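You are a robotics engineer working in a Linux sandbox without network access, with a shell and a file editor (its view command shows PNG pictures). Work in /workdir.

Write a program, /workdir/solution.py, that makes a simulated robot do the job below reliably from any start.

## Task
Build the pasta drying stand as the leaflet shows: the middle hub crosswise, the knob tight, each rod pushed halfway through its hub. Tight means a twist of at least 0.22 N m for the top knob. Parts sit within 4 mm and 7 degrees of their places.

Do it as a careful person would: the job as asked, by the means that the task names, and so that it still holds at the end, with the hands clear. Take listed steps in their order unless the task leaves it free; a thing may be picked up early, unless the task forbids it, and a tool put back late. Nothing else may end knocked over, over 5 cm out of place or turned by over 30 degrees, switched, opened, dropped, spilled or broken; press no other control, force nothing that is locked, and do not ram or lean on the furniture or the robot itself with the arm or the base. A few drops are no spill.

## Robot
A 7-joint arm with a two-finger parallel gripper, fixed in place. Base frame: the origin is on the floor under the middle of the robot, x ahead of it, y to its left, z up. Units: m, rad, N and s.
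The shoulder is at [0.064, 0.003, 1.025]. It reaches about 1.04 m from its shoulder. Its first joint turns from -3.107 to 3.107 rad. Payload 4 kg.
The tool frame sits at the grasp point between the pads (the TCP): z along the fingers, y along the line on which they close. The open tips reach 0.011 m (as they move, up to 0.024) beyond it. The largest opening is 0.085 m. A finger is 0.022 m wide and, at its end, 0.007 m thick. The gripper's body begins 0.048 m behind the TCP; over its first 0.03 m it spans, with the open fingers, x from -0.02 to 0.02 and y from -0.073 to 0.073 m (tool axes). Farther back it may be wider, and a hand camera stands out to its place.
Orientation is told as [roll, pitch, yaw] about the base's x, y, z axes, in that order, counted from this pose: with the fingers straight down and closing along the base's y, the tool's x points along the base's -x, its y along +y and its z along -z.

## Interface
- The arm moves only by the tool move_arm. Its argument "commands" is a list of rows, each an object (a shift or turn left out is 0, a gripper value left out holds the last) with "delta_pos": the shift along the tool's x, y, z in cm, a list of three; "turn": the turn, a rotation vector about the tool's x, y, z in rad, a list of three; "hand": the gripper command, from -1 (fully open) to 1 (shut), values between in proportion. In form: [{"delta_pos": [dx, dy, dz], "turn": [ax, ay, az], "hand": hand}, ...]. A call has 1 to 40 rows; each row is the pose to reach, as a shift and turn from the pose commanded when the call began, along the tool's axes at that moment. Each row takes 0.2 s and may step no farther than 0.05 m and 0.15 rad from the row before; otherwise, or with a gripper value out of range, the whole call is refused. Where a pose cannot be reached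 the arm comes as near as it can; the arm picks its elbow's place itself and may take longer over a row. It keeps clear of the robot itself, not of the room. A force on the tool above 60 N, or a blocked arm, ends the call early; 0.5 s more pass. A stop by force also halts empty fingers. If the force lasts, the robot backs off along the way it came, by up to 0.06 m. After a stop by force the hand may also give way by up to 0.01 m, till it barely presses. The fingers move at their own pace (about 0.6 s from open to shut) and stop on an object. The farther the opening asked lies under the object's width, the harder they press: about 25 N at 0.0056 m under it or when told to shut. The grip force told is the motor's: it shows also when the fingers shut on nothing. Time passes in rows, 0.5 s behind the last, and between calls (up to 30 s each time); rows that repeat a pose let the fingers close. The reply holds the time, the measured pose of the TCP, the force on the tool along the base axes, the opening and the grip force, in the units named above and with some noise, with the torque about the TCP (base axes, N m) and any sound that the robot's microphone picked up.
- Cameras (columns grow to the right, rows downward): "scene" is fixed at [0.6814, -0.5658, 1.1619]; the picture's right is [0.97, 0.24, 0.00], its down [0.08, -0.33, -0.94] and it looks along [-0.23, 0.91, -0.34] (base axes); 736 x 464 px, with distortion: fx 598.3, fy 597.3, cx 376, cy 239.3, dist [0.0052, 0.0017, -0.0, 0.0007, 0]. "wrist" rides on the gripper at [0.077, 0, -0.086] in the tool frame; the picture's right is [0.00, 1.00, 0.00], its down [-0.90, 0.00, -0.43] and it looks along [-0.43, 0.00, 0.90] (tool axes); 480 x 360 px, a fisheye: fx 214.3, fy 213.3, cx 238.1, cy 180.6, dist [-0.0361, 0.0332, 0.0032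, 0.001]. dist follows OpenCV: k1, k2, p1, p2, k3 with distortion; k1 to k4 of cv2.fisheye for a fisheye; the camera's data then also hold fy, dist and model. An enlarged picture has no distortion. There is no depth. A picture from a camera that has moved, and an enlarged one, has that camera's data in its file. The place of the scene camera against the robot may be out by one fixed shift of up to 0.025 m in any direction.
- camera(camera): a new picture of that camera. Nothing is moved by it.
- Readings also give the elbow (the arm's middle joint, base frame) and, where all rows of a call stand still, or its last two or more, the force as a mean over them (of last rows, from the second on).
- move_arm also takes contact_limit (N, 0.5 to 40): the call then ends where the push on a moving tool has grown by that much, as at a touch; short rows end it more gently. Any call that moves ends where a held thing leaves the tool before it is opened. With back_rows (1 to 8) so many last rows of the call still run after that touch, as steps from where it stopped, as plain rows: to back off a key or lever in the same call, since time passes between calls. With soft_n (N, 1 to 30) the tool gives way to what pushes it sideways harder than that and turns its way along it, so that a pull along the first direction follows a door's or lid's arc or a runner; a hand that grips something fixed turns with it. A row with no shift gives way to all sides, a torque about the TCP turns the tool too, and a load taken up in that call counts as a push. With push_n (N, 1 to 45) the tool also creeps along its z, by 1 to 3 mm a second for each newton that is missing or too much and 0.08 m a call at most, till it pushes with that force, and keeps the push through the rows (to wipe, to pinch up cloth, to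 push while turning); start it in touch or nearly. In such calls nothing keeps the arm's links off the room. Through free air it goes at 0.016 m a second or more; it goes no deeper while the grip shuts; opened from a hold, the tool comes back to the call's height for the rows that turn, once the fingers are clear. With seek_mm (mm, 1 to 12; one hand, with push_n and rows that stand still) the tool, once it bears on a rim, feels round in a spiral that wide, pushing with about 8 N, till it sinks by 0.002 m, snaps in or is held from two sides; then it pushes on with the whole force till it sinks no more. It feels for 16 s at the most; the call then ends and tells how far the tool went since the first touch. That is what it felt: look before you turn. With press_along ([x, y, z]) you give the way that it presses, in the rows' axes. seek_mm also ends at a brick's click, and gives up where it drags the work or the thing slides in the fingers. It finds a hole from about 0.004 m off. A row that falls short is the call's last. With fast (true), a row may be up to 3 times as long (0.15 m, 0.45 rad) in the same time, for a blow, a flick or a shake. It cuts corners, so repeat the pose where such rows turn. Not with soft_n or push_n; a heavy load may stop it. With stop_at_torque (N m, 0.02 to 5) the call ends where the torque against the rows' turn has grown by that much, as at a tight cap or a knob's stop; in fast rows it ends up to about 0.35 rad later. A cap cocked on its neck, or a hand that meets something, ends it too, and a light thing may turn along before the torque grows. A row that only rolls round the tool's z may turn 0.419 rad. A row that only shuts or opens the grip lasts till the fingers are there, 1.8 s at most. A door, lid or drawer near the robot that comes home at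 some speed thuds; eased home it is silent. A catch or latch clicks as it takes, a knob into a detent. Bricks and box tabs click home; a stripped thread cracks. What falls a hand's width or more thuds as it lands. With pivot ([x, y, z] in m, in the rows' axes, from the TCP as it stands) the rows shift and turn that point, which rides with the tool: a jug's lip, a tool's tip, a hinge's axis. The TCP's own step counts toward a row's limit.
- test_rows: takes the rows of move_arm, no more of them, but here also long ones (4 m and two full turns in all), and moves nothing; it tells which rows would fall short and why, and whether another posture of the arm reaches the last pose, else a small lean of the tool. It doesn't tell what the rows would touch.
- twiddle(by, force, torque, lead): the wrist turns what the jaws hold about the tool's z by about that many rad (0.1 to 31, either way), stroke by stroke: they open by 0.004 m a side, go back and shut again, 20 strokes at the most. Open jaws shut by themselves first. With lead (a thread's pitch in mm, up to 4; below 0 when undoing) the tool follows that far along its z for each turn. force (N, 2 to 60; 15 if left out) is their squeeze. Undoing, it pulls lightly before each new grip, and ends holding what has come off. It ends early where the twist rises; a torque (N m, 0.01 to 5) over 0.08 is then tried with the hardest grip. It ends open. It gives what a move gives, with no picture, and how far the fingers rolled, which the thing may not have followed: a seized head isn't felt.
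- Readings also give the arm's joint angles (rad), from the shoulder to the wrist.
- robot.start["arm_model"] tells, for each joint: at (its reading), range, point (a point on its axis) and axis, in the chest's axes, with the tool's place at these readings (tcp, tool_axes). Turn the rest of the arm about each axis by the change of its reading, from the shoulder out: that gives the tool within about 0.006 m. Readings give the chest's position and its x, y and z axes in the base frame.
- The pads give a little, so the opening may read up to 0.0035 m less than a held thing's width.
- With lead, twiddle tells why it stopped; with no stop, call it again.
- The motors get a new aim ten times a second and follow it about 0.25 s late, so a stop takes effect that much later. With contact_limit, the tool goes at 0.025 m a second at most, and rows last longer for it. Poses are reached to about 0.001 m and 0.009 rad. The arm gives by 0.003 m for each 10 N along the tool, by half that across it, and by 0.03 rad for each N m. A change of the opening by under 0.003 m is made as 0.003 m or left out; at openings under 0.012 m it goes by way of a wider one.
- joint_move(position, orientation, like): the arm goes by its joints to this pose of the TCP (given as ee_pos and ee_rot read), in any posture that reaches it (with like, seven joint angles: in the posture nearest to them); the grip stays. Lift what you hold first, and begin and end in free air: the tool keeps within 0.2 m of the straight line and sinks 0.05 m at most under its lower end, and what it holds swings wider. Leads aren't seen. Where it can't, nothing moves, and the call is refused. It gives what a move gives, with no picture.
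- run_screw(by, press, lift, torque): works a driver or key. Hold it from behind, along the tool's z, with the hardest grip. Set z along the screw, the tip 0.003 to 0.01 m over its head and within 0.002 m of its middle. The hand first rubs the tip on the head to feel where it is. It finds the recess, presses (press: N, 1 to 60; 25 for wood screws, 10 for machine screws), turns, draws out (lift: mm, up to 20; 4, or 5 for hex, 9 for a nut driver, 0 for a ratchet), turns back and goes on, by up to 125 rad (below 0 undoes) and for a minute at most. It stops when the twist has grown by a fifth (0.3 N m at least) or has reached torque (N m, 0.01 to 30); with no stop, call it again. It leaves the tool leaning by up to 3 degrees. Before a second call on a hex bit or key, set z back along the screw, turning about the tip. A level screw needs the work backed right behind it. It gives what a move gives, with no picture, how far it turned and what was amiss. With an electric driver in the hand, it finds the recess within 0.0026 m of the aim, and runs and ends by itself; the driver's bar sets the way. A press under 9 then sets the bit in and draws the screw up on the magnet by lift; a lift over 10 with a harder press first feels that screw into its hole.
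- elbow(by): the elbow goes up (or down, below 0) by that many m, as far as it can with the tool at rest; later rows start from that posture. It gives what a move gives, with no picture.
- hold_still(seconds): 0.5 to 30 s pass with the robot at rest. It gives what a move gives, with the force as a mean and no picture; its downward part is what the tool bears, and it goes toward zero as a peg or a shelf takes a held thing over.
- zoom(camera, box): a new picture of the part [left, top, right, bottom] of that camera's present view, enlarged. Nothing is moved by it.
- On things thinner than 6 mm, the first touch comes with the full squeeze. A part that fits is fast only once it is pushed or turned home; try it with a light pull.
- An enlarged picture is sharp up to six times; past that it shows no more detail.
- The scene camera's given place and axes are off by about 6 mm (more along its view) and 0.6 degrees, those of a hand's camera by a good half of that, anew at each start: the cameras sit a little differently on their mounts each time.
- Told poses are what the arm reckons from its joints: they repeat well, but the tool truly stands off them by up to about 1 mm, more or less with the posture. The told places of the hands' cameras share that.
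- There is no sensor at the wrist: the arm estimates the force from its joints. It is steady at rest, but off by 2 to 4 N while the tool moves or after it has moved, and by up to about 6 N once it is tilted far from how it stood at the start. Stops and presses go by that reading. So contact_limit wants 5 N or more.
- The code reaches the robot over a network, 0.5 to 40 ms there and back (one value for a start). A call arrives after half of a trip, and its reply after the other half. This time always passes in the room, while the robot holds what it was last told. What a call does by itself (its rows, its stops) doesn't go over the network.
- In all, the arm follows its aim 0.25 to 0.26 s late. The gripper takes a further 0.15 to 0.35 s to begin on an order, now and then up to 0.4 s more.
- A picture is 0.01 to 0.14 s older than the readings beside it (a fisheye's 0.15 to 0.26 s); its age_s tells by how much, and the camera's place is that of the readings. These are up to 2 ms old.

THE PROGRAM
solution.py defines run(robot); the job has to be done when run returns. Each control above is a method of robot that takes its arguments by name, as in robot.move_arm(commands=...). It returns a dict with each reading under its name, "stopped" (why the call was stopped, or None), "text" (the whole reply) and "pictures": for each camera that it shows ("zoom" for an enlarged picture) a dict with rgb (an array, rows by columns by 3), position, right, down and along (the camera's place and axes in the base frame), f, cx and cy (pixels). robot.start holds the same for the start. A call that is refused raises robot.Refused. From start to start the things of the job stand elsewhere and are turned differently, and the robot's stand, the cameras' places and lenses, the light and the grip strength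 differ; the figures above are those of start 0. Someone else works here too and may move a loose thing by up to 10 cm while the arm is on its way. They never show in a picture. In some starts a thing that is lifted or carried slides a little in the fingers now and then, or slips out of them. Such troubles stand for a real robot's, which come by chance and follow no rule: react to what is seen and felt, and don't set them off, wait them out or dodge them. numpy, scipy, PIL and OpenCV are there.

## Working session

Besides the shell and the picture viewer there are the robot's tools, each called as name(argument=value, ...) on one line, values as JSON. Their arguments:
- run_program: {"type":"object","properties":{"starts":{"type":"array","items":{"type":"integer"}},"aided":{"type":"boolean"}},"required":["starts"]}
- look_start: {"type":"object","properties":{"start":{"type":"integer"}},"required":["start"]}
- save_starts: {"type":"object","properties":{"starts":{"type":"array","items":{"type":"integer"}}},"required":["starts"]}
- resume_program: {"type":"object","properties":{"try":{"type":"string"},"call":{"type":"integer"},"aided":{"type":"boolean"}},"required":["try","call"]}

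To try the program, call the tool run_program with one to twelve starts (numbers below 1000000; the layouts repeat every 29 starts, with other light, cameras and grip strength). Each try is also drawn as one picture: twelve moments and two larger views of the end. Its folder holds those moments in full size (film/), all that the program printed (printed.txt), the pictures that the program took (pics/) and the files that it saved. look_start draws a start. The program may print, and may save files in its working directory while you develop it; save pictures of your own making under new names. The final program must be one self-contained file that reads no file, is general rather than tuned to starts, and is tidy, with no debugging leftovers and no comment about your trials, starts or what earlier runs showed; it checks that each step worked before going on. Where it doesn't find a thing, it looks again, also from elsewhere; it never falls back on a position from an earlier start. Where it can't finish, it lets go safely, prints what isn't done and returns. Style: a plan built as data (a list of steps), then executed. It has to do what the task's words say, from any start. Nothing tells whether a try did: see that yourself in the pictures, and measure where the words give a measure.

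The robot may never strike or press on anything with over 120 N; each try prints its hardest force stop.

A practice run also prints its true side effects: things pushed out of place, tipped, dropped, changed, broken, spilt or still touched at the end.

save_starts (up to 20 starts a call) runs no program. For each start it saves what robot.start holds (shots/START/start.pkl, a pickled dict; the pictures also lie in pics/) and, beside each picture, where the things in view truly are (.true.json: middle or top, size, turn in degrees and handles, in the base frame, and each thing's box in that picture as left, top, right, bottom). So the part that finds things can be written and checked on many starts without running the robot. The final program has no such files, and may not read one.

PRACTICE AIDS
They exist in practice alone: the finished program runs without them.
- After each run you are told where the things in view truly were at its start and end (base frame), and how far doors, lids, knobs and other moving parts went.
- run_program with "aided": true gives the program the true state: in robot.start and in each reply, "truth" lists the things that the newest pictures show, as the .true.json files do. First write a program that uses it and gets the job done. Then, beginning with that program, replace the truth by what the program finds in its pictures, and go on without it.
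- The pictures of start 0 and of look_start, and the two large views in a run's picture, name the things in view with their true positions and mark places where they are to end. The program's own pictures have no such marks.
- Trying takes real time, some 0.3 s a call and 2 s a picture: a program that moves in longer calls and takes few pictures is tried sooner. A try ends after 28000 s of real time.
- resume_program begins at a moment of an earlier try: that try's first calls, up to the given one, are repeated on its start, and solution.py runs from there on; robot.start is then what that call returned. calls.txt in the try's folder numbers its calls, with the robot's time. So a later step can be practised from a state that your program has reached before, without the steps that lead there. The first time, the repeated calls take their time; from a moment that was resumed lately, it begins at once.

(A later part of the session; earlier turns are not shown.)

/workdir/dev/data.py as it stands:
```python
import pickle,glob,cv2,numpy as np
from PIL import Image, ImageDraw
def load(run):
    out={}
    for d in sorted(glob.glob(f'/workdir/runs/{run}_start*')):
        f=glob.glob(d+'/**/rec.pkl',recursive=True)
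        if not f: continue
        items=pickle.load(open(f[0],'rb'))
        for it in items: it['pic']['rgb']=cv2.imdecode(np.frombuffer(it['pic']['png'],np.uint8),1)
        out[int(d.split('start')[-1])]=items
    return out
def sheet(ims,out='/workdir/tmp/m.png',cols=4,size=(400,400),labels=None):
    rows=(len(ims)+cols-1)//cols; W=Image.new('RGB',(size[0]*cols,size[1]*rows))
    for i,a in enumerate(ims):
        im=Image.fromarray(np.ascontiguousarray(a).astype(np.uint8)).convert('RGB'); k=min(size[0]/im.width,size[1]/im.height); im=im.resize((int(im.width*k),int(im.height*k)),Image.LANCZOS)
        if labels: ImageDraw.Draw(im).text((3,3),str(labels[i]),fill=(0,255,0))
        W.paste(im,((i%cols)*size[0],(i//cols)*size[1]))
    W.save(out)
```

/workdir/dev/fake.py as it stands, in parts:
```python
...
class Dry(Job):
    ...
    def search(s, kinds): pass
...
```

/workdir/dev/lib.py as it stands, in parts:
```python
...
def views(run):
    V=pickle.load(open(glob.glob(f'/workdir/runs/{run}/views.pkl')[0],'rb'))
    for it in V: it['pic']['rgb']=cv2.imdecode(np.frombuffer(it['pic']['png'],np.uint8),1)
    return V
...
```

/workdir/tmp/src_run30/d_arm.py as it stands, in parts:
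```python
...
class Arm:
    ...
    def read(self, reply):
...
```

run_program(starts=[24,21,100,26,28,39,41,47], aided=true)

```text
start 24: the program ran to its end; ended at 3137 s after 1843 calls; force stops 0; side effects: none; picture: runs/031_start24/film.png
truly, at the start (base frame, m): marble foot middle [0.499, 0.371, 0.89], turned 112.0 degrees; collar middle [0.321, 0.704, 0.77], turned -109.0 degrees; hub middle [0.168, 0.469, 0.766], turned 97.0 degrees; collar middle [0.235, 0.396, 0.77], turned -91.0 degrees; hub middle [0.251, 0.555, 0.766], turned -46.0 degrees; collar middle [0.278, 0.359, 0.77], turned -154.0 degrees; hub middle [0.365, 0.648, 0.766], turned 88.0 degrees; drying rod middle [0.589, 0.238, 0.771], turned -45.0 degrees; drying rod middle [0.615, 0.212, 0.771], turned -45.0 degrees; drying rod middle [0.641, 0.186, 0.771], turned -45.0 degrees; drying rod middle [0.668, 0.16, 0.771], turned -45.0 degrees; drying rod middle [0.694, 0.134, 0.771], turned -45.0 degrees; drying rod middle [0.72, 0.107, 0.771], turned -45.0 degrees; top knob middle [0.339, 0.301, 0.769], turned 32.0 degrees; pasta board middle [0.463, 0.364, 0.756], turned -45.0 degrees
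truly, at the end (base frame, m): marble foot middle [0.499, 0.37, 0.89], turned 112.0 degrees; collar middle [0.499, 0.37, 0.968], turned -159.0 degrees; hub middle [0.499, 0.371, 1.0], turned 111.0 degrees; collar middle [0.499, 0.37, 0.84], turned -70.0 degrees; hub middle [0.5, 0.37, 0.872], turned 111.0 degrees; collar middle [0.499, 0.37, 0.904], turned -158.0 degrees; hub middle [0.499, 0.37, 0.936], turned 22.0 degrees; drying rod middle [0.506, 0.351, 0.871], turned -69.0 degrees; drying rod middle [0.491, 0.388, 0.871], turned -68.0 degrees; drying rod middle [0.518, 0.378, 0.935], turned 21.0 degrees; drying rod middle [0.48, 0.362, 0.935], turned 22.0 degrees; drying rod middle [0.512, 0.18, 0.776], turned -60.0 degrees; drying rod middle [0.492, 0.389, 0.999], turned -69.0 degrees; top knob middle [0.499, 0.37, 1.031], turned -11.0 degrees; pasta board middle [0.463, 0.364, 0.756], turned -45.0 degrees
push the second rod of the middle hub halfway through: the part slipped out of the fingers
push the first rod of the top hub halfway through: the part slipped out of the fingers
push the second rod of the top hub halfway through: no rod can be taken
push the second rod of the top hub halfway through: no rod can be taken
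push the second rod of the top hub halfway through: no rod can be taken
push the second rod of the top hub halfway through: no rod can be taken
push the second rod of the top hub halfway through: no rod can be taken
Not done: push the second rod of the top hub halfway through; see that every rod is still halfway through

start 21: the program ran to its end; ended at 1954 s after 1188 calls; force stops 0; side effects: none; picture: runs/031_start21/film.png
truly, at the start (base frame, m): marble foot middle [0.376, 0.48, 0.89], turned 127.0 degrees; collar middle [0.221, 0.8, 0.77], turned -67.0 degrees; hub middle [0.098, 0.574, 0.766], turned -40.0 degrees; collar middle [0.208, 0.574, 0.77], turned 50.0 degrees; hub middle [0.162, 0.638, 0.766], turned -46.0 degrees; collar middle [0.033, 0.633, 0.77], turned -165.0 degrees; hub middle [0.223, 0.675, 0.766], turned -86.0 degrees; drying rod middle [0.498, 0.318, 0.771], turned -45.0 degrees; drying rod middle [0.524, 0.292, 0.771], turned -45.0 degrees; drying rod middle [0.55, 0.266, 0.771], turned -45.0 degrees; drying rod middle [0.576, 0.239, 0.771], turned -45.0 degrees; drying rod middle [0.602, 0.213, 0.771], turned -45.0 degrees; drying rod middle [0.628, 0.187, 0.771], turned -45.0 degrees; top knob middle [0.191, 0.478, 0.769], turned -106.0 degrees; pasta board middle [0.373, 0.445, 0.756], turned -45.0 degrees
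truly, at the end (base frame, m): marble foot middle [0.376, 0.48, 0.89], turned 127.0 degrees; collar middle [0.376, 0.481, 0.968], turned -53.0 degrees; hub middle [0.376, 0.481, 1.0], turned -54.0 degrees; collar middle [0.376, 0.48, 0.84], turned 37.0 degrees; hub middle [0.376, 0.48, 0.936], turned -141.0 degrees; collar middle [0.376, 0.481, 0.904], turned 127.0 degrees; hub middle [0.376, 0.48, 0.872], turned -54.0 degrees; drying rod middle [0.365, 0.496, 0.871], turned -54.0 degrees; drying rod middle [0.388, 0.464, 0.871], turned -54.0 degrees; drying rod middle [0.392, 0.493, 0.935], turned 38.0 degrees; drying rod middle [0.36, 0.468, 0.935], turned 39.0 degrees; drying rod middle [0.364, 0.497, 0.999], turned -53.0 degrees; drying rod middle [0.388, 0.464, 0.999], turned -53.0 degrees; top knob middle [0.376, 0.48, 1.031], turned -165.0 degrees; pasta board middle [0.373, 0.445, 0.756], turned -45.0 degrees
push the second rod of the lowest hub halfway through: the part slipped out of the fingers
push the first rod of the middle hub halfway through: the part slipped out of the fingers
push the first rod of the middle hub halfway through: the part slipped out of the fingers
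push the second rod of the middle hub halfway through: the part slipped out of the fingers
push the first rod of the top hub halfway through: the part slipped out of the fingers
push the second rod of the top hub halfway through: the part slipped out of the fingers
The stand is built.

start 100: the program ran to its end; ended at 1859 s after 1122 calls; force stops 0; side effects: none; picture: runs/031_start100/film.png
truly, at the start (base frame, m): marble foot middle [0.417, 0.555, 0.89], turned -36.0 degrees; collar middle [0.231, 0.57, 0.77], turned 125.0 degrees; hub middle [0.108, 0.637, 0.766], turned -40.0 degrees; collar middle [0.268, 0.523, 0.77], turned -43.0 degrees; hub middle [0.207, 0.712, 0.766], turned 113.0 degrees; collar middle [0.242, 0.64, 0.77], turned -47.0 degrees; hub middle [0.239, 0.796, 0.766], turned 163.0 degrees; drying rod middle [0.509, 0.383, 0.771], turned -45.0 degrees; drying rod middle [0.535, 0.357, 0.771], turned -45.0 degrees; drying rod middle [0.561, 0.331, 0.771], turned -45.0 degrees; drying rod middle [0.587, 0.304, 0.771], turned -45.0 degrees; drying rod middle [0.613, 0.278, 0.771], turned -45.0 degrees; drying rod middle [0.639, 0.252, 0.771], turned -45.0 degrees; top knob middle [0.256, 0.464, 0.769], turned 112.0 degrees
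truly, at the end (base frame, m): marble foot middle [0.417, 0.555, 0.89], turned -36.0 degrees; collar middle [0.416, 0.555, 0.84], turned 54.0 degrees; hub middle [0.417, 0.555, 0.936], turned -127.0 degrees; collar middle [0.416, 0.556, 0.904], turned -36.0 degrees; hub middle [0.417, 0.556, 0.872], turned 144.0 degrees; collar middle [0.417, 0.555, 0.968], turned -36.0 degrees; hub middle [0.417, 0.555, 1.0], turned 144.0 degrees; drying rod middle [0.4, 0.567, 0.871], turned -36.0 degrees; drying rod middle [0.433, 0.545, 0.871], turned -36.0 degrees; drying rod middle [0.405, 0.539, 0.935], turned -176.0 degrees; drying rod middle [0.43, 0.571, 0.935], turned 53.0 degrees; drying rod middle [0.4, 0.566, 0.999], turned -36.0 degrees; drying rod middle [0.433, 0.543, 0.999], turned -37.0 degrees; top knob middle [0.417, 0.555, 1.031], turned 72.0 degrees
push the second rod of the lowest hub halfway through: the part slipped out of the fingers
push the first rod of the middle hub halfway through: the part slipped out of the fingers
push the second rod of the middle hub halfway through: the part slipped out of the fingers
push the second rod of the top hub halfway through: the part slipped out of the fingers
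The stand is built.

start 26: the program ran to its end; ended at 1212 s after 738 calls; force stops 0; side effects: none; picture: runs/031_start26/film.png
truly, at the start (base frame, m): marble foot middle [0.371, 0.428, 0.89], turned 0.0 degrees; collar middle [0.308, 0.281, 0.77], turned 116.0 degrees; hub middle [0.081, 0.527, 0.766], turned -40.0 degrees; collar middle [0.214, 0.354, 0.77], turned -11.0 degrees; hub middle [0.179, 0.626, 0.766], turned -99.0 degrees; collar middle [0.175, 0.486, 0.77], turned 167.0 degrees; hub middle [0.161, 0.738, 0.766], turned 25.0 degrees; drying rod middle [0.483, 0.274, 0.771], turned -45.0 degrees; drying rod middle [0.509, 0.247, 0.771], turned -45.0 degrees; drying rod middle [0.535, 0.221, 0.771], turned -45.0 degrees; drying rod middle [0.561, 0.195, 0.771], turned -45.0 degrees; drying rod middle [0.588, 0.169, 0.771], turned -45.0 degrees; drying rod middle [0.614, 0.143, 0.771], turned -45.0 degrees; top knob middle [0.358, 0.211, 0.769], turned -61.0 degrees
truly, at the end (base frame, m): marble foot middle [0.371, 0.428, 0.89], turned 0.0 degrees; collar middle [0.372, 0.428, 0.904], turned 88.0 degrees; hub middle [0.372, 0.427, 0.936], turned 179.0 degrees; collar middle [0.371, 0.427, 0.84], turned 0.0 degrees; hub middle [0.372, 0.427, 0.872], turned -90.0 degrees; collar middle [0.371, 0.428, 0.968], turned 180.0 degrees; hub middle [0.372, 0.427, 1.0], turned 90.0 degrees; drying rod middle [0.37, 0.447, 0.871], turned -90.0 degrees; drying rod middle [0.37, 0.408, 0.871], turned -90.0 degrees; drying rod middle [0.392, 0.428, 0.935], turned 0.0 degrees; drying rod middle [0.352, 0.427, 0.935], turned -1.0 degrees; drying rod middle [0.371, 0.447, 0.999], turned -91.0 degrees; drying rod middle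 [0.37, 0.407, 0.999], turned -91.0 degrees; top knob middle [0.371, 0.428, 1.031], turned -82.0 degrees; pasta board middle [0.357, 0.399, 0.756], turned -45.0 degrees
push the first rod of the lowest hub halfway through: the part slipped out of the fingers
push the second rod of the lowest hub halfway through: the part slipped out of the fingers
The stand is built.

start 28: the program ran to its end; ended at 1443 s after 850 calls; force stops 0; side effects: none; picture: runs/031_start28/film.png
truly, at the start (base frame, m): marble foot middle [0.38, 0.38, 0.89], turned 54.0 degrees; collar middle [0.19, 0.481, 0.77], turned 39.0 degrees; hub middle [0.045, 0.507, 0.766], turned 49.0 degrees; collar middle [0.078, 0.624, 0.77], turned 133.0 degrees; hub middle [0.163, 0.618, 0.766], turned -53.0 degrees; collar middle [0.251, 0.554, 0.77], turned 38.0 degrees; hub middle [0.187, 0.699, 0.766], turned 43.0 degrees; drying rod middle [0.483, 0.274, 0.771], turned -45.0 degrees; drying rod middle [0.509, 0.247, 0.771], turned -45.0 degrees; drying rod middle [0.535, 0.221, 0.771], turned -45.0 degrees; drying rod middle [0.561, 0.195, 0.771], turned -45.0 degrees; drying rod middle [0.588, 0.169, 0.771], turned -45.0 degrees; drying rod middle [0.614, 0.143, 0.771], turned -45.0 degrees; top knob middle [0.271, 0.268, 0.769], turned -156.0 degrees; pasta board middle [0.357, 0.4, 0.756], turned -45.0 degrees
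truly, at the end (base frame, m): marble foot middle [0.38, 0.38, 0.89], turned 54.0 degrees; collar middle [0.381, 0.38, 0.84], turned 55.0 degrees; hub middle [0.38, 0.38, 1.0], turned -36.0 degrees; collar middle [0.381, 0.381, 0.968], turned 144.0 degrees; hub middle [0.381, 0.381, 0.936], turned -128.0 degrees; collar middle [0.38, 0.38, 0.904], turned 54.0 degrees; hub middle [0.38, 0.381, 0.872], turned -35.0 degrees; drying rod middle [0.397, 0.369, 0.871], turned -35.0 degrees; drying rod middle [0.395, 0.245, 0.757], turned 140.0 degrees; drying rod middle [0.365, 0.393, 0.871], turned -36.0 degrees; drying rod middle [0.392, 0.397, 0.935], turned 52.0 degrees; drying rod middle [0.369, 0.364, 0.935], turned 52.0 degrees; drying rod middle [0.396, 0.368, 0.999], turned -36.0 degrees; top knob middle [0.38, 0.38, 1.031], turned 169.0 degrees; pasta board middle [0.357, 0.4, 0.756], turned -45.0 degrees
push the first rod of the lowest hub halfway through: the part slipped out of the fingers
push the second rod of the lowest hub halfway through: the part slipped out of the fingers
push the first rod of the middle hub halfway through: the part slipped out of the fingers
push the second rod of the middle hub halfway through: the part slipped out of the fingers
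push the second rod of the top hub halfway through: no rod can be taken
push the second rod of the top hub halfway through: no rod can be taken
push the second rod of the top hub halfway through: no rod can be taken
push the second rod of the top hub halfway through: no rod can be taken
push the second rod of the top hub halfway through: no rod can be taken
Not done: push the second rod of the top hub halfway through; see that every rod is still halfway through

start 39: the program ran to its end; ended at 1337 s after 838 calls; force stops 0; side effects: none; picture: runs/031_start39/film.png
truly, at the start (base frame, m): marble foot middle [0.327, 0.515, 0.89], turned 46.0 degrees; collar middle [0.289, 0.392, 0.77], turned 155.0 degrees; hub middle [0.081, 0.527, 0.766], turned -40.0 degrees; collar middle [0.26, 0.616, 0.77], turned -159.0 degrees; hub middle [0.145, 0.59, 0.766], turned -46.0 degrees; collar middle [0.537, 0.388, 0.77], turned -100.0 degrees; hub middle [0.16, 0.701, 0.766], turned 22.0 degrees; drying rod middle [0.483, 0.274, 0.771], turned -45.0 degrees; drying rod middle [0.509, 0.247, 0.771], turned -45.0 degrees; drying rod middle [0.535, 0.221, 0.771], turned -45.0 degrees; drying rod middle [0.561, 0.195, 0.771], turned -45.0 degrees; drying rod middle [0.588, 0.169, 0.771], turned -45.0 degrees; drying rod middle [0.614, 0.143, 0.771], turned -45.0 degrees; top knob middle [0.184, 0.39, 0.769], turned 160.0 degrees; pasta board middle [0.357, 0.4, 0.756], turned -45.0 degrees; pasta stand leaflet middle [0.54, 0.582, 0.873], turned -45.0 degrees
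truly, at the end (base frame, m): marble foot middle [0.327, 0.515, 0.89], turned 46.0 degrees; collar middle [0.327, 0.515, 0.84], turned 139.0 degrees; hub middle [0.327, 0.514, 0.936], turned -133.0 degrees; collar middle [0.327, 0.515, 0.968], turned -135.0 degrees; hub middle [0.327, 0.515, 0.872], turned -40.0 degrees; collar middle [0.327, 0.515, 0.904], turned -42.0 degrees; hub middle [0.327, 0.514, 1.0], turned 136.0 degrees; drying rod middle [0.311, 0.528, 0.871], turned -40.0 degrees; drying rod middle [0.343, 0.502, 0.871], turned -41.0 degrees; drying rod middle [0.341, 0.529, 0.935], turned 47.0 degrees; drying rod middle [0.313, 0.5, 0.935], turned 47.0 degrees; drying rod middle [0.313, 0.529, 0.999], turned -44.0 degrees; drying rod middle [0.342, 0.501, 0.999], turned -44.0 degrees; top knob middle [0.327, 0.515, 1.031], turned 116.0 degrees; pasta board middle [0.357, 0.4, 0.756], turned -45.0 degrees
push the first rod of the middle hub halfway through: the part slipped out of the fingers
push the second rod of the middle hub halfway through: the part slipped out of the fingers
push the first rod of the top hub halfway through: the part slipped out of the fingers
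push the second rod of the top hub halfway through: the part slipped out of the fingers
The stand is built.

start 41: the program ran to its end; ended at 1952 s after 1203 calls; force stops 0; side effects: none; picture: runs/031_start41/film.png
truly, at the start (base frame, m): marble foot middle [0.454, 0.451, 0.89], turned 138.0 degrees; collar middle [0.273, 0.434, 0.77], turned -132.0 degrees; hub middle [0.223, 0.527, 0.766], turned -40.0 degrees; collar middle [0.15, 0.569, 0.77], turned 180.0 degrees; hub middle [0.349, 0.622, 0.766], turned -20.0 degrees; collar middle [0.647, 0.366, 0.77], turned -155.0 degrees; hub middle [0.395, 0.686, 0.766], turned -28.0 degrees; drying rod middle [0.624, 0.274, 0.771], turned -45.0 degrees; drying rod middle [0.651, 0.247, 0.771], turned -45.0 degrees; drying rod middle [0.677, 0.221, 0.771], turned -45.0 degrees; drying rod middle [0.703, 0.195, 0.771], turned -45.0 degrees; drying rod middle [0.729, 0.169, 0.771], turned -45.0 degrees; drying rod middle [0.755, 0.143, 0.771], turned -45.0 degrees; top knob middle [0.374, 0.357, 0.769], turned -148.0 degrees; pasta board middle [0.499, 0.4, 0.756], turned -45.0 degrees
truly, at the end (base frame, m): marble foot middle [0.454, 0.451, 0.89], turned 138.0 degrees; collar middle [0.453, 0.451, 0.904], turned 138.0 degrees; hub middle [0.454, 0.451, 0.872], turned -45.0 degrees; collar middle [0.454, 0.451, 0.968], turned 48.0 degrees; hub middle [0.454, 0.45, 0.936], turned 49.0 degrees; collar middle [0.455, 0.451, 0.84], turned -132.0 degrees; hub middle [0.454, 0.451, 1.0], turned -42.0 degrees; drying rod middle [0.44, 0.465, 0.871], turned -45.0 degrees; drying rod middle [0.468, 0.437, 0.871], turned -45.0 degrees; drying rod middle [0.442, 0.435, 0.935], turned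 49.0 degrees; drying rod middle [0.468, 0.466, 0.935], turned 49.0 degrees; drying rod middle [0.438, 0.464, 0.999], turned 138.0 degrees; drying rod middle [0.469, 0.437, 0.999], turned -42.0 degrees; top knob middle [0.454, 0.451, 1.031], turned 171.0 degrees
put the lowest hub on the post: the part slipped out of the fingers
push the second rod of the lowest hub halfway through: the rod has slid too far in the fingers
push the second rod of the lowest hub halfway through: the part slipped out of the fingers
push the first rod of the middle hub halfway through: the part slipped out of the fingers
push the second rod of the middle hub halfway through: the part slipped out of the fingers
push the first rod of the top hub halfway through: the part slipped out of the fingers
push the second rod of the top hub halfway through: the part slipped out of the fingers
push the second rod of the top hub halfway through: no rod can be taken
The stand is built.

start 47: the program ran to its end; ended at 1362 s after 809 calls; force stops 0; side effects: none; picture: runs/031_start47/film.png
truly, at the start (base frame, m): marble foot middle [0.455, 0.448, 0.89], turned -154.0 degrees; collar middle [0.314, 0.563, 0.77], turned -81.0 degrees; hub middle [0.152, 0.598, 0.766], turned -40.0 degrees; collar middle [0.284, 0.711, 0.77], turned -102.0 degrees; hub middle [0.216, 0.661, 0.766], turned -46.0 degrees; collar middle [0.156, 0.711, 0.77], turned 100.0 degrees; hub middle [0.262, 0.815, 0.766], turned 121.0 degrees; drying rod middle [0.554, 0.344, 0.771], turned -45.0 degrees; drying rod middle [0.58, 0.318, 0.771], turned -45.0 degrees; drying rod middle [0.606, 0.292, 0.771], turned -45.0 degrees; drying rod middle [0.632, 0.266, 0.771], turned -45.0 degrees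; drying rod middle [0.658, 0.24, 0.771], turned -45.0 degrees; drying rod middle [0.684, 0.214, 0.771], turned -45.0 degrees; top knob middle [0.285, 0.411, 0.769], turned 34.0 degrees; pasta board middle [0.428, 0.47, 0.756], turned -45.0 degrees
truly, at the end (base frame, m): marble foot middle [0.455, 0.448, 0.89], turned -154.0 degrees; collar middle [0.455, 0.448, 0.84], turned -63.0 degrees; hub middle [0.456, 0.448, 0.872], turned 117.0 degrees; collar middle [0.456, 0.448, 0.904], turned -154.0 degrees; hub middle [0.455, 0.448, 0.936], turned -155.0 degrees; collar middle [0.455, 0.448, 0.968], turned 114.0 degrees; hub middle [0.456, 0.448, 1.0], turned 115.0 degrees; drying rod middle [0.464, 0.43, 0.871], turned -63.0 degrees; drying rod middle [0.446, 0.465, 0.871], turned -63.0 degrees; drying rod middle [0.474, 0.456, 0.935], turned 25.0 degrees; drying rod middle [0.438, 0.44, 0.935], turned 25.0 degrees; drying rod middle [0.448, 0.466, 0.999], turned -65.0 degrees; drying rod middle [0.463, 0.429, 0.999], turned -65.0 degrees; top knob middle [0.455, 0.448, 1.031], turned 9.0 degrees
push the second rod of the lowest hub halfway through: the part slipped out of the fingers
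push the first rod of the middle hub halfway through: the part slipped out of the fingers
push the second rod of the middle hub halfway through: the part slipped out of the fingers
The stand is built.
```

```bash
cd /workdir && cat > tmp/s4.py <<'E'
import sys,re
for r in sys.argv[1:]:
    print('==',r)
    L=open(f'/workdir/runs/{r}/log.txt').read().split('\n')
    for i,l in enumerate(L):
        if 'DROP' in l or 'TROUBLE' in l and 'slipped' not in l or 'set_down' in l or ('close_on rod' in l and int(re.search(r'\[ *\d+ +-?\d+ +(\d+)',l).group(1))<850): print(re.sub(r'\s+',' ',l)[:110])
E
python3 tmp/s4.py 031_start24 031_start28; awk '/second rod of the top hub/{p=1} p' runs/031_start28/log.txt | head -40 | cut -c1-190
```

```text
== 031_start24
 582.6 #301 close_on rod [599 249 782] [45 0 25] w 0.010 cost 4.71
 665.6 #363 close_on rod [625 222 784] [45 0 25] w 0.010 cost 5.78
 745.5 #423 close_on rod [652 196 782] [45 0 25] w 0.010 cost 6.87
 824.8 #482 close_on rod [677 170 784] [45 0 25] w 0.010 cost 7.94
 831.6 #486 DROP [602.3 183.5 896. ] [0.7 0.7 0. ]
 927.8 #542 close_on rod [614 196 787] [45 0 25] w 0.010 cost 6.13
1008.5 #601 close_on rod [704 144 782] [45 0 25] w 0.010 cost 9.02
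1016.9 #606 DROP [522. 186.7 970.5] [ 0.9 0.5 -0. ]
1380.5 #801 close_on rod [730 118 782] [45 0 25] w 0.010 cost 10.04
1767.6 #1047 TROUBLE no rod can be taken
2146.1 #1270 TROUBLE no rod can be taken
2491.0 #1471 TROUBLE no rod can be taken
2809.9 #1654 TROUBLE no rod can be taken
3110.6 #1837 TROUBLE no rod can be taken
== 031_start28
 602.1 #309 close_on rod [495 286 782] [45 0 16] w 0.010 cost 4.56
 607.7 #312 DROP [483.4 274.8 815.5] [0.7 0.7 0. ]
 626.5 #327 close_on rod [495 287 782] [45 0 16] w 0.010 cost 4.57
 700.1 #383 close_on rod [521 259 784] [45 0 16] w 0.010 cost 5.70
 707.4 #387 DROP [413.7 232.4 912.6] [ 0.7 0.7 -0. ]
 767.0 #423 close_on rod [547 233 784] [45 0 16] w 0.010 cost 6.80
 845.9 #481 close_on rod [572 207 781] [45 0 25] w 0.010 cost 7.75
 866.3 #493 DROP [587.1 230.5 989.8] [-0.8 0.6 0. ]
 920.0 #523 close_on rod [576 239 787] [145 0 17] w 0.010 cost 7.60
 998.7 #581 close_on rod [598 180 783] [45 0 25] w 0.010 cost 8.77
1008.1 #586 DROP [540.4 236.1 957.4] [-0.1 1. 0. ]
1062.2 #617 close_on rod [542 263 781] [93 0 30] w 0.010 cost 6.02
1144.1 #675 close_on rod [625 154 781] [45 0 25] w 0.010 cost 9.73
1211.3 #725 TROUBLE no rod can be taken
1276.7 #761 TROUBLE no rod can be taken
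1357.2 #803 TROUBLE no rod can be taken
1397.0 #825 TROUBLE no rod can be taken
1434.3 #846 TROUBLE no rod can be taken
1211.3 #725  carry_out ===== push the second rod of the top hub halfway through (real 1467)
1211.3 #725   start_rod 
1211.3 #725    fetch 
1211.3 #725     search 
1211.3 #725     TROUBLE no rod can be taken
1211.3 #725   start_rod 
1211.3 #725    fetch 
1211.3 #725     search 
1211.3 #725      go [ 325  354 1066] [54  0 11]
1213.5 #726      scan 
1214.6 #728       scan_rack 
1214.6 #729        best/9 v191 rod 0.26 [323.  580.9 770.2] moved [ 1.4 -1.8  0. ] [ 0.  -0.  -0.5] err [ -42.   187.9 -100.8] tilt 90 ends [-100.8 -100.8]
1214.6 #729        best/11 v191 rod 0.29 [344.  559.8 770.2] moved [ 21.  -21.1   0. ] [ 0.  -0.   0.1] err [ -21.   166.8 -100.8] tilt 90 ends [-100.8 -100.8]
1214.6 #730        best/9 v192 rod 0.33 [396.7 506.4 770.2] moved [-0.9 -0.3  0. ] [-0.   0.  -0.3] err [  31.7  113.4 -100.8] tilt 90 ends [-100.8 -100.8]
1214.6 #730        best/11 v192 rod 0.33 [405.1 498.  770.2] moved [ 8.4 -8.4  0. ] [-0.  0. -0.] err [  40.1  105.  -100.8] tilt 90 ends [-100.8 -100.8]
1214.6 #730       scan_strays 
1214.6 #731        best/16 v193 rod 0.94 [219.8 410.1 939.9] moved [ 85.4 -21.6 117.7] [13.5 15.8 -8.3] err [-149.2   46.1    4.9] tilt 90 ends [3.9 4.9]
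1214.6 #731        best/25 v193 rod 0.96 [244.9 385.4 940.2] moved [ 25.1 -24.8   0.4] [ 0.3  0.2 -0.1] err [-124.1   21.4    5.2] tilt 90 ends [5.1 4.4]
1214.6 #732        best/16 v194 rod 0.76 [411.  219.6 939.2] moved [-14.3  78.8 116.9] [ 22.2  29.6 -16.1] err [  42.  -144.4    4.2] tilt 90 ends [3.4 3.9]
1214.6 #732        best/25 v194 rod 0.89 [359.8 271.  940.1] moved [-51.2  51.4   0.9] [-0.   0.  -0.1] err [ -9.2 -93.    5.1] tilt 90 ends [4.3 4.9]
1214.6 #733        best/16 v195 rod 0.90 [347.6 283.2 940.3] moved [ 18.1  46.6 118.1] [ 19.   23.7 -12.7] err [-21.4 -80.8   5.3] tilt 90 ends [5.  4.6]
1214.6 #733        best/25 v195 rod 0.93 [389.1 241.4 939. ] moved [ 41.5 -41.8  -1.3] [-0.  -0.1  0.1] err [  20.1 -122.6    4. ] tilt 90 ends [3.9 3.1]
1214.6 #734        best/16 v196 rod 0.32 [332.4 530.3 878.6] moved [ 20.  -43.4  56.4] [17.6 15.9  6. ] err [-32.6 137.3   7.6] tilt 90 ends [ 4.4 10.9]
1214.6 #734        best/25 v196 rod 0.40 [379.3 484.6 874.6] moved [ 46.9 -45.7  -4.1] [0.3 0.1 0.1] err [14.3 91.6  3.6] tilt 90 ends [-0.3  7.5]
1214.6 #735        best/16 v197 rod 0.92 [207.9 421.3 938.7] moved [105.  -41.9 116.4] [10.3 11.4 -5.9] err [-161.1   57.3    3.7] tilt 90 ends [2.5 3.8]
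1214.6 #735        best/25 v197 rod 0.97 [251.  378.9 939.5] moved [ 43.2 -42.4   0.9] [ 0.1 -0.   0. ] err [-118.    14.9    4.5] tilt 90 ends [3.5 4.6]
1214.6 #736        best/16 v198 rod 0.82 [372.2 257.4 937.6] moved [ 11.8  51.6 115.4] [14.9 17.5 -9.2] err [   3.2 -106.6    2.6] tilt 90 ends [2.7 1.6]
1214.6 #736        best/25 v198 rod 0.90 [337.4 292.  937.6] moved [-34.8  34.6  -0. ] [ 0.2  0.2 -0.1] err [-31.6 -72.    2.6] tilt 90 ends [2.  2.3]
1214.6 #737        best/16 v199 rod 0.70 [461.  156.3 915.8] moved [-2.9 51.6 93.5] [ 24.2  27.7 -14.8] err [ 66.  -88.7 158.8] tilt 90 ends [134.2 183.4]
1214.6 #737        best/25 v199 rod 0.78 [421.2 205.3 931.7] moved [-39.7  49.   15.9] [-1.5 -1.2  1. ] err [  52.2 -158.7   -3.3] tilt 90 ends [-22.2  14.6]
1214.6 #738        best/16 v200 rod 0.90 [307.1 323.6 940.2] moved [ 43.1  21.5 118. ] [13.4 15.4 -8.1] err [-61.9 -40.4   5.2] tilt 90 ends [4.6 4.9]
1214.6 #738        best/25 v200 rod 0.91 [276.8 353.1 939. ] moved [-30.4  29.5  -1.2] [ 0. -0.  0.] err [-92.2 -10.9   4. ] tilt 90 ends [3.3 3.8]
1214.6 #738      go [ 503  177 1066] [54  0 11]
1239.3 #740      scan 
1240.3 #742       scan_rack 
1240.3 #743        best/9 v202 rod 0.97 [396.1 241.3 770.2] moved [-1.7 -2.8  0. ] [0.  0.  0.1] err [ 1.1 -3.7 13.2] tilt 90 ends [13.2 13.2]
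1240.3 #743        best/11 v202 rod 0.97 [396.1 241.2 770.2] moved [-0. -0.  0.] [ 0.  0. -0.] err [ 1.1 -3.8 13.2] tilt 90 ends [13.2 13.2]
1240.3 #744        best/9 v203 rod 0.20 [410.4 228.4 770.2] moved [-3.4  6.3  0. ] [0.  0.  1.3] err [ 15.4 -16.6  13.2] tilt 90 ends [13.2 13.2]
1240.3 #744        best/11 v203 rod 0.21 [387.1 210.7 770.2] moved [-23.3 -17.7   0. ] [-0.  -0.   0.1] err [ -7.9 -34.3  13.2] tilt 90 ends [13.2 13.2]
1240.3 #745        best/9 v204 rod 0.19 [615.8 200.3 770.2] moved [4.1 4.2 0. ] [-0.   0.  -1.4] err [220.8 -44.7  13.2] tilt 90 ends [13.2 13.2]
```

```bash
cd /workdir && awk '/ 707.4 #387/{p=1} p' runs/031_start28/log.txt | grep -vE "rod 0\.[0-6]" | head -32 | cut -c1-175; echo ....;  awk '/1016.9 #606/{p=1} p' runs/031_start24/log.txt | grep -E "rod (0\.[7-9]|1\.0)" | grep -E "err \[ *-?[0-9]{1,2}\.[0-9]* +-?[0-9]{1,2}\.[0-9]* +-?[0-9]{1,2}\.[0-9]* *\]" | head -24 | cut -c1-175; cat > tmp/s5.py <<'E'
exec(open('/workdir/dev/lib.py').read())
ims=[];lab=[]
V=views('031_start28'); ims+= [V[i]['pic']['rgb'] for i in (201,202)]; lab+=['28 v201','28 v202']
V=views('031_start24'); W=[i for i,it in enumerate(V) if it['n']>606 and it['pic'].get('model')=='fisheye'][:4]
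ims+= [V[i]['pic']['rgb'] for i in W]; lab+=['24 v%d'%i for i in W]
sheet(ims,cols=3,size=(600,450),labels=lab)
E
python3 tmp/s5.py
```

```text
 707.4 #387     DROP [413.7 232.4 912.6] [ 0.7  0.7 -0. ]
 708.5 #388     !! move_arm  thud [0.4251, 0.2439, 0.9264] 0.0197  
 712.2 #390     TROUBLE the part slipped out of the fingers
 712.2 #390   start_rod 
 712.2 #390    fetch 
 712.2 #390     search 
 712.2 #390      go [ 496  182 1066] [45  0 11]
 717.4 #394      scan 
 718.4 #396       scan_rack 
 718.4 #397        best/9 v87 rod 0.94 [401.9 248.  770.2] moved [2.5 1.7 0. ] [-0.  -0.   0.1] err [ 6.9  3.  13.2] tilt 90 ends [13.2 13.2]
 718.4 #397        best/11 v87 rod 0.94 [402.  248.1 770.2] moved [0.1 0.1 0. ] [-0. -0.  0.] err [ 7.   3.1 13.2] tilt 90 ends [13.2 13.2]
 718.4 #398       scan_strays 
 718.4 #399        best/16 v89 rod 0.97 [394.7 244.  760.3] moved [-35.6 -14.  -61.9] [ 24.1 -17.4  -9.3] err [-0.3 -1.   3.3] tilt 90 ends [-0.7  7.2]
 718.4 #399        best/25 v89 rod 0.97 [394.5 243.4 761.1] moved [-0.2 -0.6  0.8] [ 0.8 -0.5 -0.3] err [-0.5 -1.6  4.1] tilt 90 ends [-2.1 10.3]
 718.4 #400        best/16 v90 rod 0.94 [333.4 296.9 940.1] moved [118.7 -54.1 117.9] [13.4 14.1 -7.6] err [-63.6 -72.1  69.1] tilt 90 ends [68.  70.2]
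 718.4 #400        best/25 v90 rod 0.96 [326.1 304.  940. ] moved [-7.3  7.1 -0.1] [ 0.1 -0.3  0.1] err [-70.9 -65.   69. ] tilt 90 ends [68.2 69.8]
 718.4 #401        best/16 v91 rod 0.91 [401.1 229.1 939.7] moved [ 83.9 -21.  117.5] [13.9 16.2 -8.5] err [   4.1 -139.9   68.7] tilt 90 ends [67.4 70. ]
 718.4 #401        best/25 v91 rod 0.91 [393.1 237.1 939.7] moved [-8.1  8.1  0. ] [-0.1 -0.2  0.1] err [  -3.9 -131.9   68.7] tilt 90 ends [66.8 70.7]
 718.4 #402        best/16 v92 rod 0.83 [469.6 161.8 941.4] moved [ 48.   16.1 119.2] [ 16.   19.3 -10.2] err [-65.4 -59.2 170.4] tilt 90 ends [169.  171.9]
 718.4 #402        best/25 v92 rod 0.87 [422.6 208.3 940.9] moved [-47.   46.5  -0.5] [-0.2 -0.2  0.1] err [  25.6 -160.7   69.9] tilt 90 ends [67.7 72.1]
 718.4 #403        best/16 v93 rod 0.83 [418.1 270.6 762.1] moved [-36.  -15.6 -60.2] [ 15.8 -12.1  -6. ] err [23.1 25.6  5.1] tilt 90 ends [4.9 5.2]
 718.4 #403        best/25 v93 rod 0.98 [394.6 244.6 758.6] moved [-23.5 -26.   -3.4] [ 0.7 -0.5 -0.2] err [-0.4 -0.4  1.6] tilt 90 ends [-0.6  3.9]
 718.4 #404        best/16 v94 rod 0.91 [326.4 299.1 930.9] moved [ 81.9 -21.7 108.6] [ 6.3  8.3 -4.4] err [-70.6 -69.9  59.9] tilt 90 ends [47.3 72.5]
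 718.4 #404        best/25 v94 rod 0.93 [309.4 318.9 936.6] moved [-17.   19.8   5.7] [ 2.2  2.6 -1.2] err [-87.6 -50.1  65.6] tilt 90 ends [61.3 70. ]
 718.4 #405        best/16 v95 rod 0.79 [454.  176.  938.8] moved [ 55.4   6.9 116.6] [11.9 13.6 -7.1] err [-81.  -45.  167.8] tilt 90 ends [166.4 169.2]
 718.4 #405        best/25 v95 rod 0.87 [421.1 208.7 938.8] moved [-32.9  32.7  -0. ] [-0.8 -0.6  0.4] err [  24.1 -160.3   67.8] tilt 90 ends [63.9 71.6]
 718.4 #406        best/16 v96 rod 0.89 [289.7 340.5 940.1] moved [148.7 -83.8 117.9] [ 9.8 10.7 -5.7] err [-107.3  -28.5   69.1] tilt 90 ends [67.9 70.3]
 718.4 #406        best/25 v96 rod 0.95 [310.9 319.4 940.1] moved [ 21.2 -21.2  -0. ] [ 0.4  0.3 -0.2] err [-86.1 -49.6  69.1] tilt 90 ends [66.6 71.5]
 718.4 #406        go [461  92 965] [113   0  25]
 744.6 #410        best/7 v97 rod 0.95 [396.2 244.8 762.7] moved [1.6 0.2 4.1] [-0.2  0.1  0. ] err [ 1.2 -0.2  5.7] tilt 90 ends [4.  7.5]
 744.6 #410        go [228 242 965] [ 0  0 25]
 755.5 #414        best/7 v98 rod 0.97 [394.  245.6 756.9] moved [-2.2  0.8 -5.8] [-0.9 -0.   0.3] err [-1.   0.6 -0.1] tilt 90 ends [-0.1 -0.1]
....
1026.6 #616        best/11 v147 rod 0.78 [509.6 179.5 771.1] moved [-30.2 -18.    0. ] [-0.  -0.   0.1] err [-2.4 -0.5 -4.9] tilt 107 ends [ 36.1 -45.9]
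1026.6 #619        best/25 v150 rod 0.72 [573.3 212.8 804.8] moved [-52.3 -24.8 -48.2] [-0.4  0.9  0. ] err [61.3 32.8 28.8] tilt 107 ends [-18.8  76.5]
1026.6 #620        best/16 v151 rod 0.95 [513.7 177.6 797.3] moved [-41.2 -22.9 -25.9] [ 23.6 -41.5  -4.6] err [ 1.7 -2.4 21.3] tilt 107 ends [18.1 24.5]
1026.6 #620        best/25 v151 rod 0.99 [512.5 178.2 788.5] moved [-1.2  0.6 -8.8] [-1.4  1.8  0.2] err [ 0.5 -1.8 12.5] tilt 107 ends [14.4 10.6]
1026.6 #621        best/16 v152 rod 0.88 [412.3 290.8 942.5] moved [127.4 -64.1 119.4] [11.  13.1 -8. ] err [-67.7 -71.2   7.5] tilt 90 ends [ 4.6 10.5]
1026.6 #621        best/25 v152 rod 0.94 [423.6 279.7 942.7] moved [ 11.3 -11.1   0.2] [ 1.2 -0.4 -0. ] err [-56.4 -82.3   7.7] tilt 90 ends [6.2 9.3]
1026.6 #623        best/16 v154 rod 0.75 [519.1 185.6 764.6] moved [-41.1 -16.6 -58.6] [ 11.2 -17.5  -3.4] err [  7.1   5.6 -11.4] tilt 107 ends [ 29.1 -52. ]
1026.6 #623        best/25 v154 rod 0.76 [518.9 185.6 765.3] moved [-0.2 -0.1  0.8] [-0.  0. -0.] err [  6.9   5.6 -10.7] tilt 107 ends [ 29.8 -51.1]
1026.6 #624        best/25 v155 rod 0.93 [422.3 281.6 943.7] moved [-32.2  32.4   0.8] [ 0.2 -0.9  0.2] err [-57.7 -80.4   8.7] tilt 90 ends [ 5.6 11.8]
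1026.6 #626        best/16 v157 rod 0.84 [393.4 309.3 941. ] moved [145.8 -77.7 117.8] [ 6.7  8.  -6.3] err [-86.6 -52.7   6. ] tilt 90 ends [-2.9 14.8]
1026.6 #626        best/25 v157 rod 0.92 [410.7 292.4 941.8] moved [ 17.3 -16.9   0.9] [-0.  -0.1 -0.1] err [-69.3 -69.6   6.8] tilt 90 ends [-2.3 16. ]
1057.7 #631        best/9 v159 rod 0.86 [531.1 185.2 771.1] moved [-1.4 -0.3  0. ] [ 0.   0.  -0.7] err [19.1  5.2 -4.9] tilt 107 ends [ 36.1 -45.9]
1057.7 #631        best/11 v159 rod 0.88 [519.7 181.  771.1] moved [-11.5  -4.2   0. ] [ 0.   0.  -0.1] err [ 7.7  1.  -4.9] tilt 107 ends [ 36.1 -45.9]
1057.7 #634        best/16 v162 rod 0.91 [498.7 194.5 810.1] moved [-34.7 -20.1 -13.1] [ 19.  -48.5  25.7] err [-13.3  14.5  34.1] tilt 107 ends [14.1 54.1]
1057.7 #634        best/25 v162 rod 0.96 [501.9 191.1 801.7] moved [ 3.2 -3.4 -8.3] [-0.3  2.  -0.8] err [-10.1  11.1  25.7] tilt 107 ends [ 9.8 41.7]
1057.7 #635        best/16 v163 rod 0.85 [424.9 142.3 764.1] moved [-23.1 -39.7 -59. ] [  7.3 -30.1  15.9] err [-87.1 -37.7 -11.9] tilt 107 ends [ 24.1 -47.8]
1057.7 #635        best/25 v163 rod 0.87 [481.3 167.  771.3] moved [56.3 24.7  7.2] [ 1.4 -2.5  1.4] err [-30.7 -13.   -4.7] tilt 107 ends [ 24.3 -33.7]
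1057.7 #638        best/16 v166 rod 0.87 [486.8 179.5 790.7] moved [-36.3 -29.2 -32.4] [  8.1 -27.2  15.3] err [-25.2  -0.5  14.7] tilt 107 ends [34.1 -4.6]
1057.7 #638        best/25 v166 rod 0.91 [487.8 178.9 789. ] moved [ 0.9 -0.6 -1.7] [ 0.1 -0.4  0.2] err [-24.2  -1.1  13. ] tilt 107 ends [31.4 -5.3]
1057.7 #639        best/25 v167 rod 0.87 [420.4 140.1 762.7] moved [56.3 22.1  1.2] [ 0.7 -1.5  0.6] err [-91.6 -39.9 -13.3] tilt 107 ends [ 23.9 -50.6]
1057.7 #640        best/25 v168 rod 0.78 [524.9 204.  810. ] moved [-44.8 -38.1 -40.1] [-0.3  0.5 -0.4] err [12.9 24.  34. ] tilt 107 ends [-1.2 69.2]
1118.7 #662        best/9 v182 rod 0.85 [520.2 186.6 771.1] moved [-1.4 -0.8  0. ] [-0.  -0.   0.3] err [ 8.2  6.6 -4.9] tilt 107 ends [ 36.1 -45.9]
1118.7 #662        best/11 v182 rod 0.85 [529.6 192.2 771.1] moved [9.4 5.7 0. ] [ 0.   0.  -0.3] err [17.6 12.2 -4.9] tilt 107 ends [ 36.1 -45.9]
1118.7 #663        best/16 v183 rod 0.91 [517.9 178.2 794.5] moved [-21.5  -5.9 -28.6] [ 21.9 -32.   -9.1] err [ 5.9 -1.8 18.5] tilt 107 ends [22.9 14.1]
```

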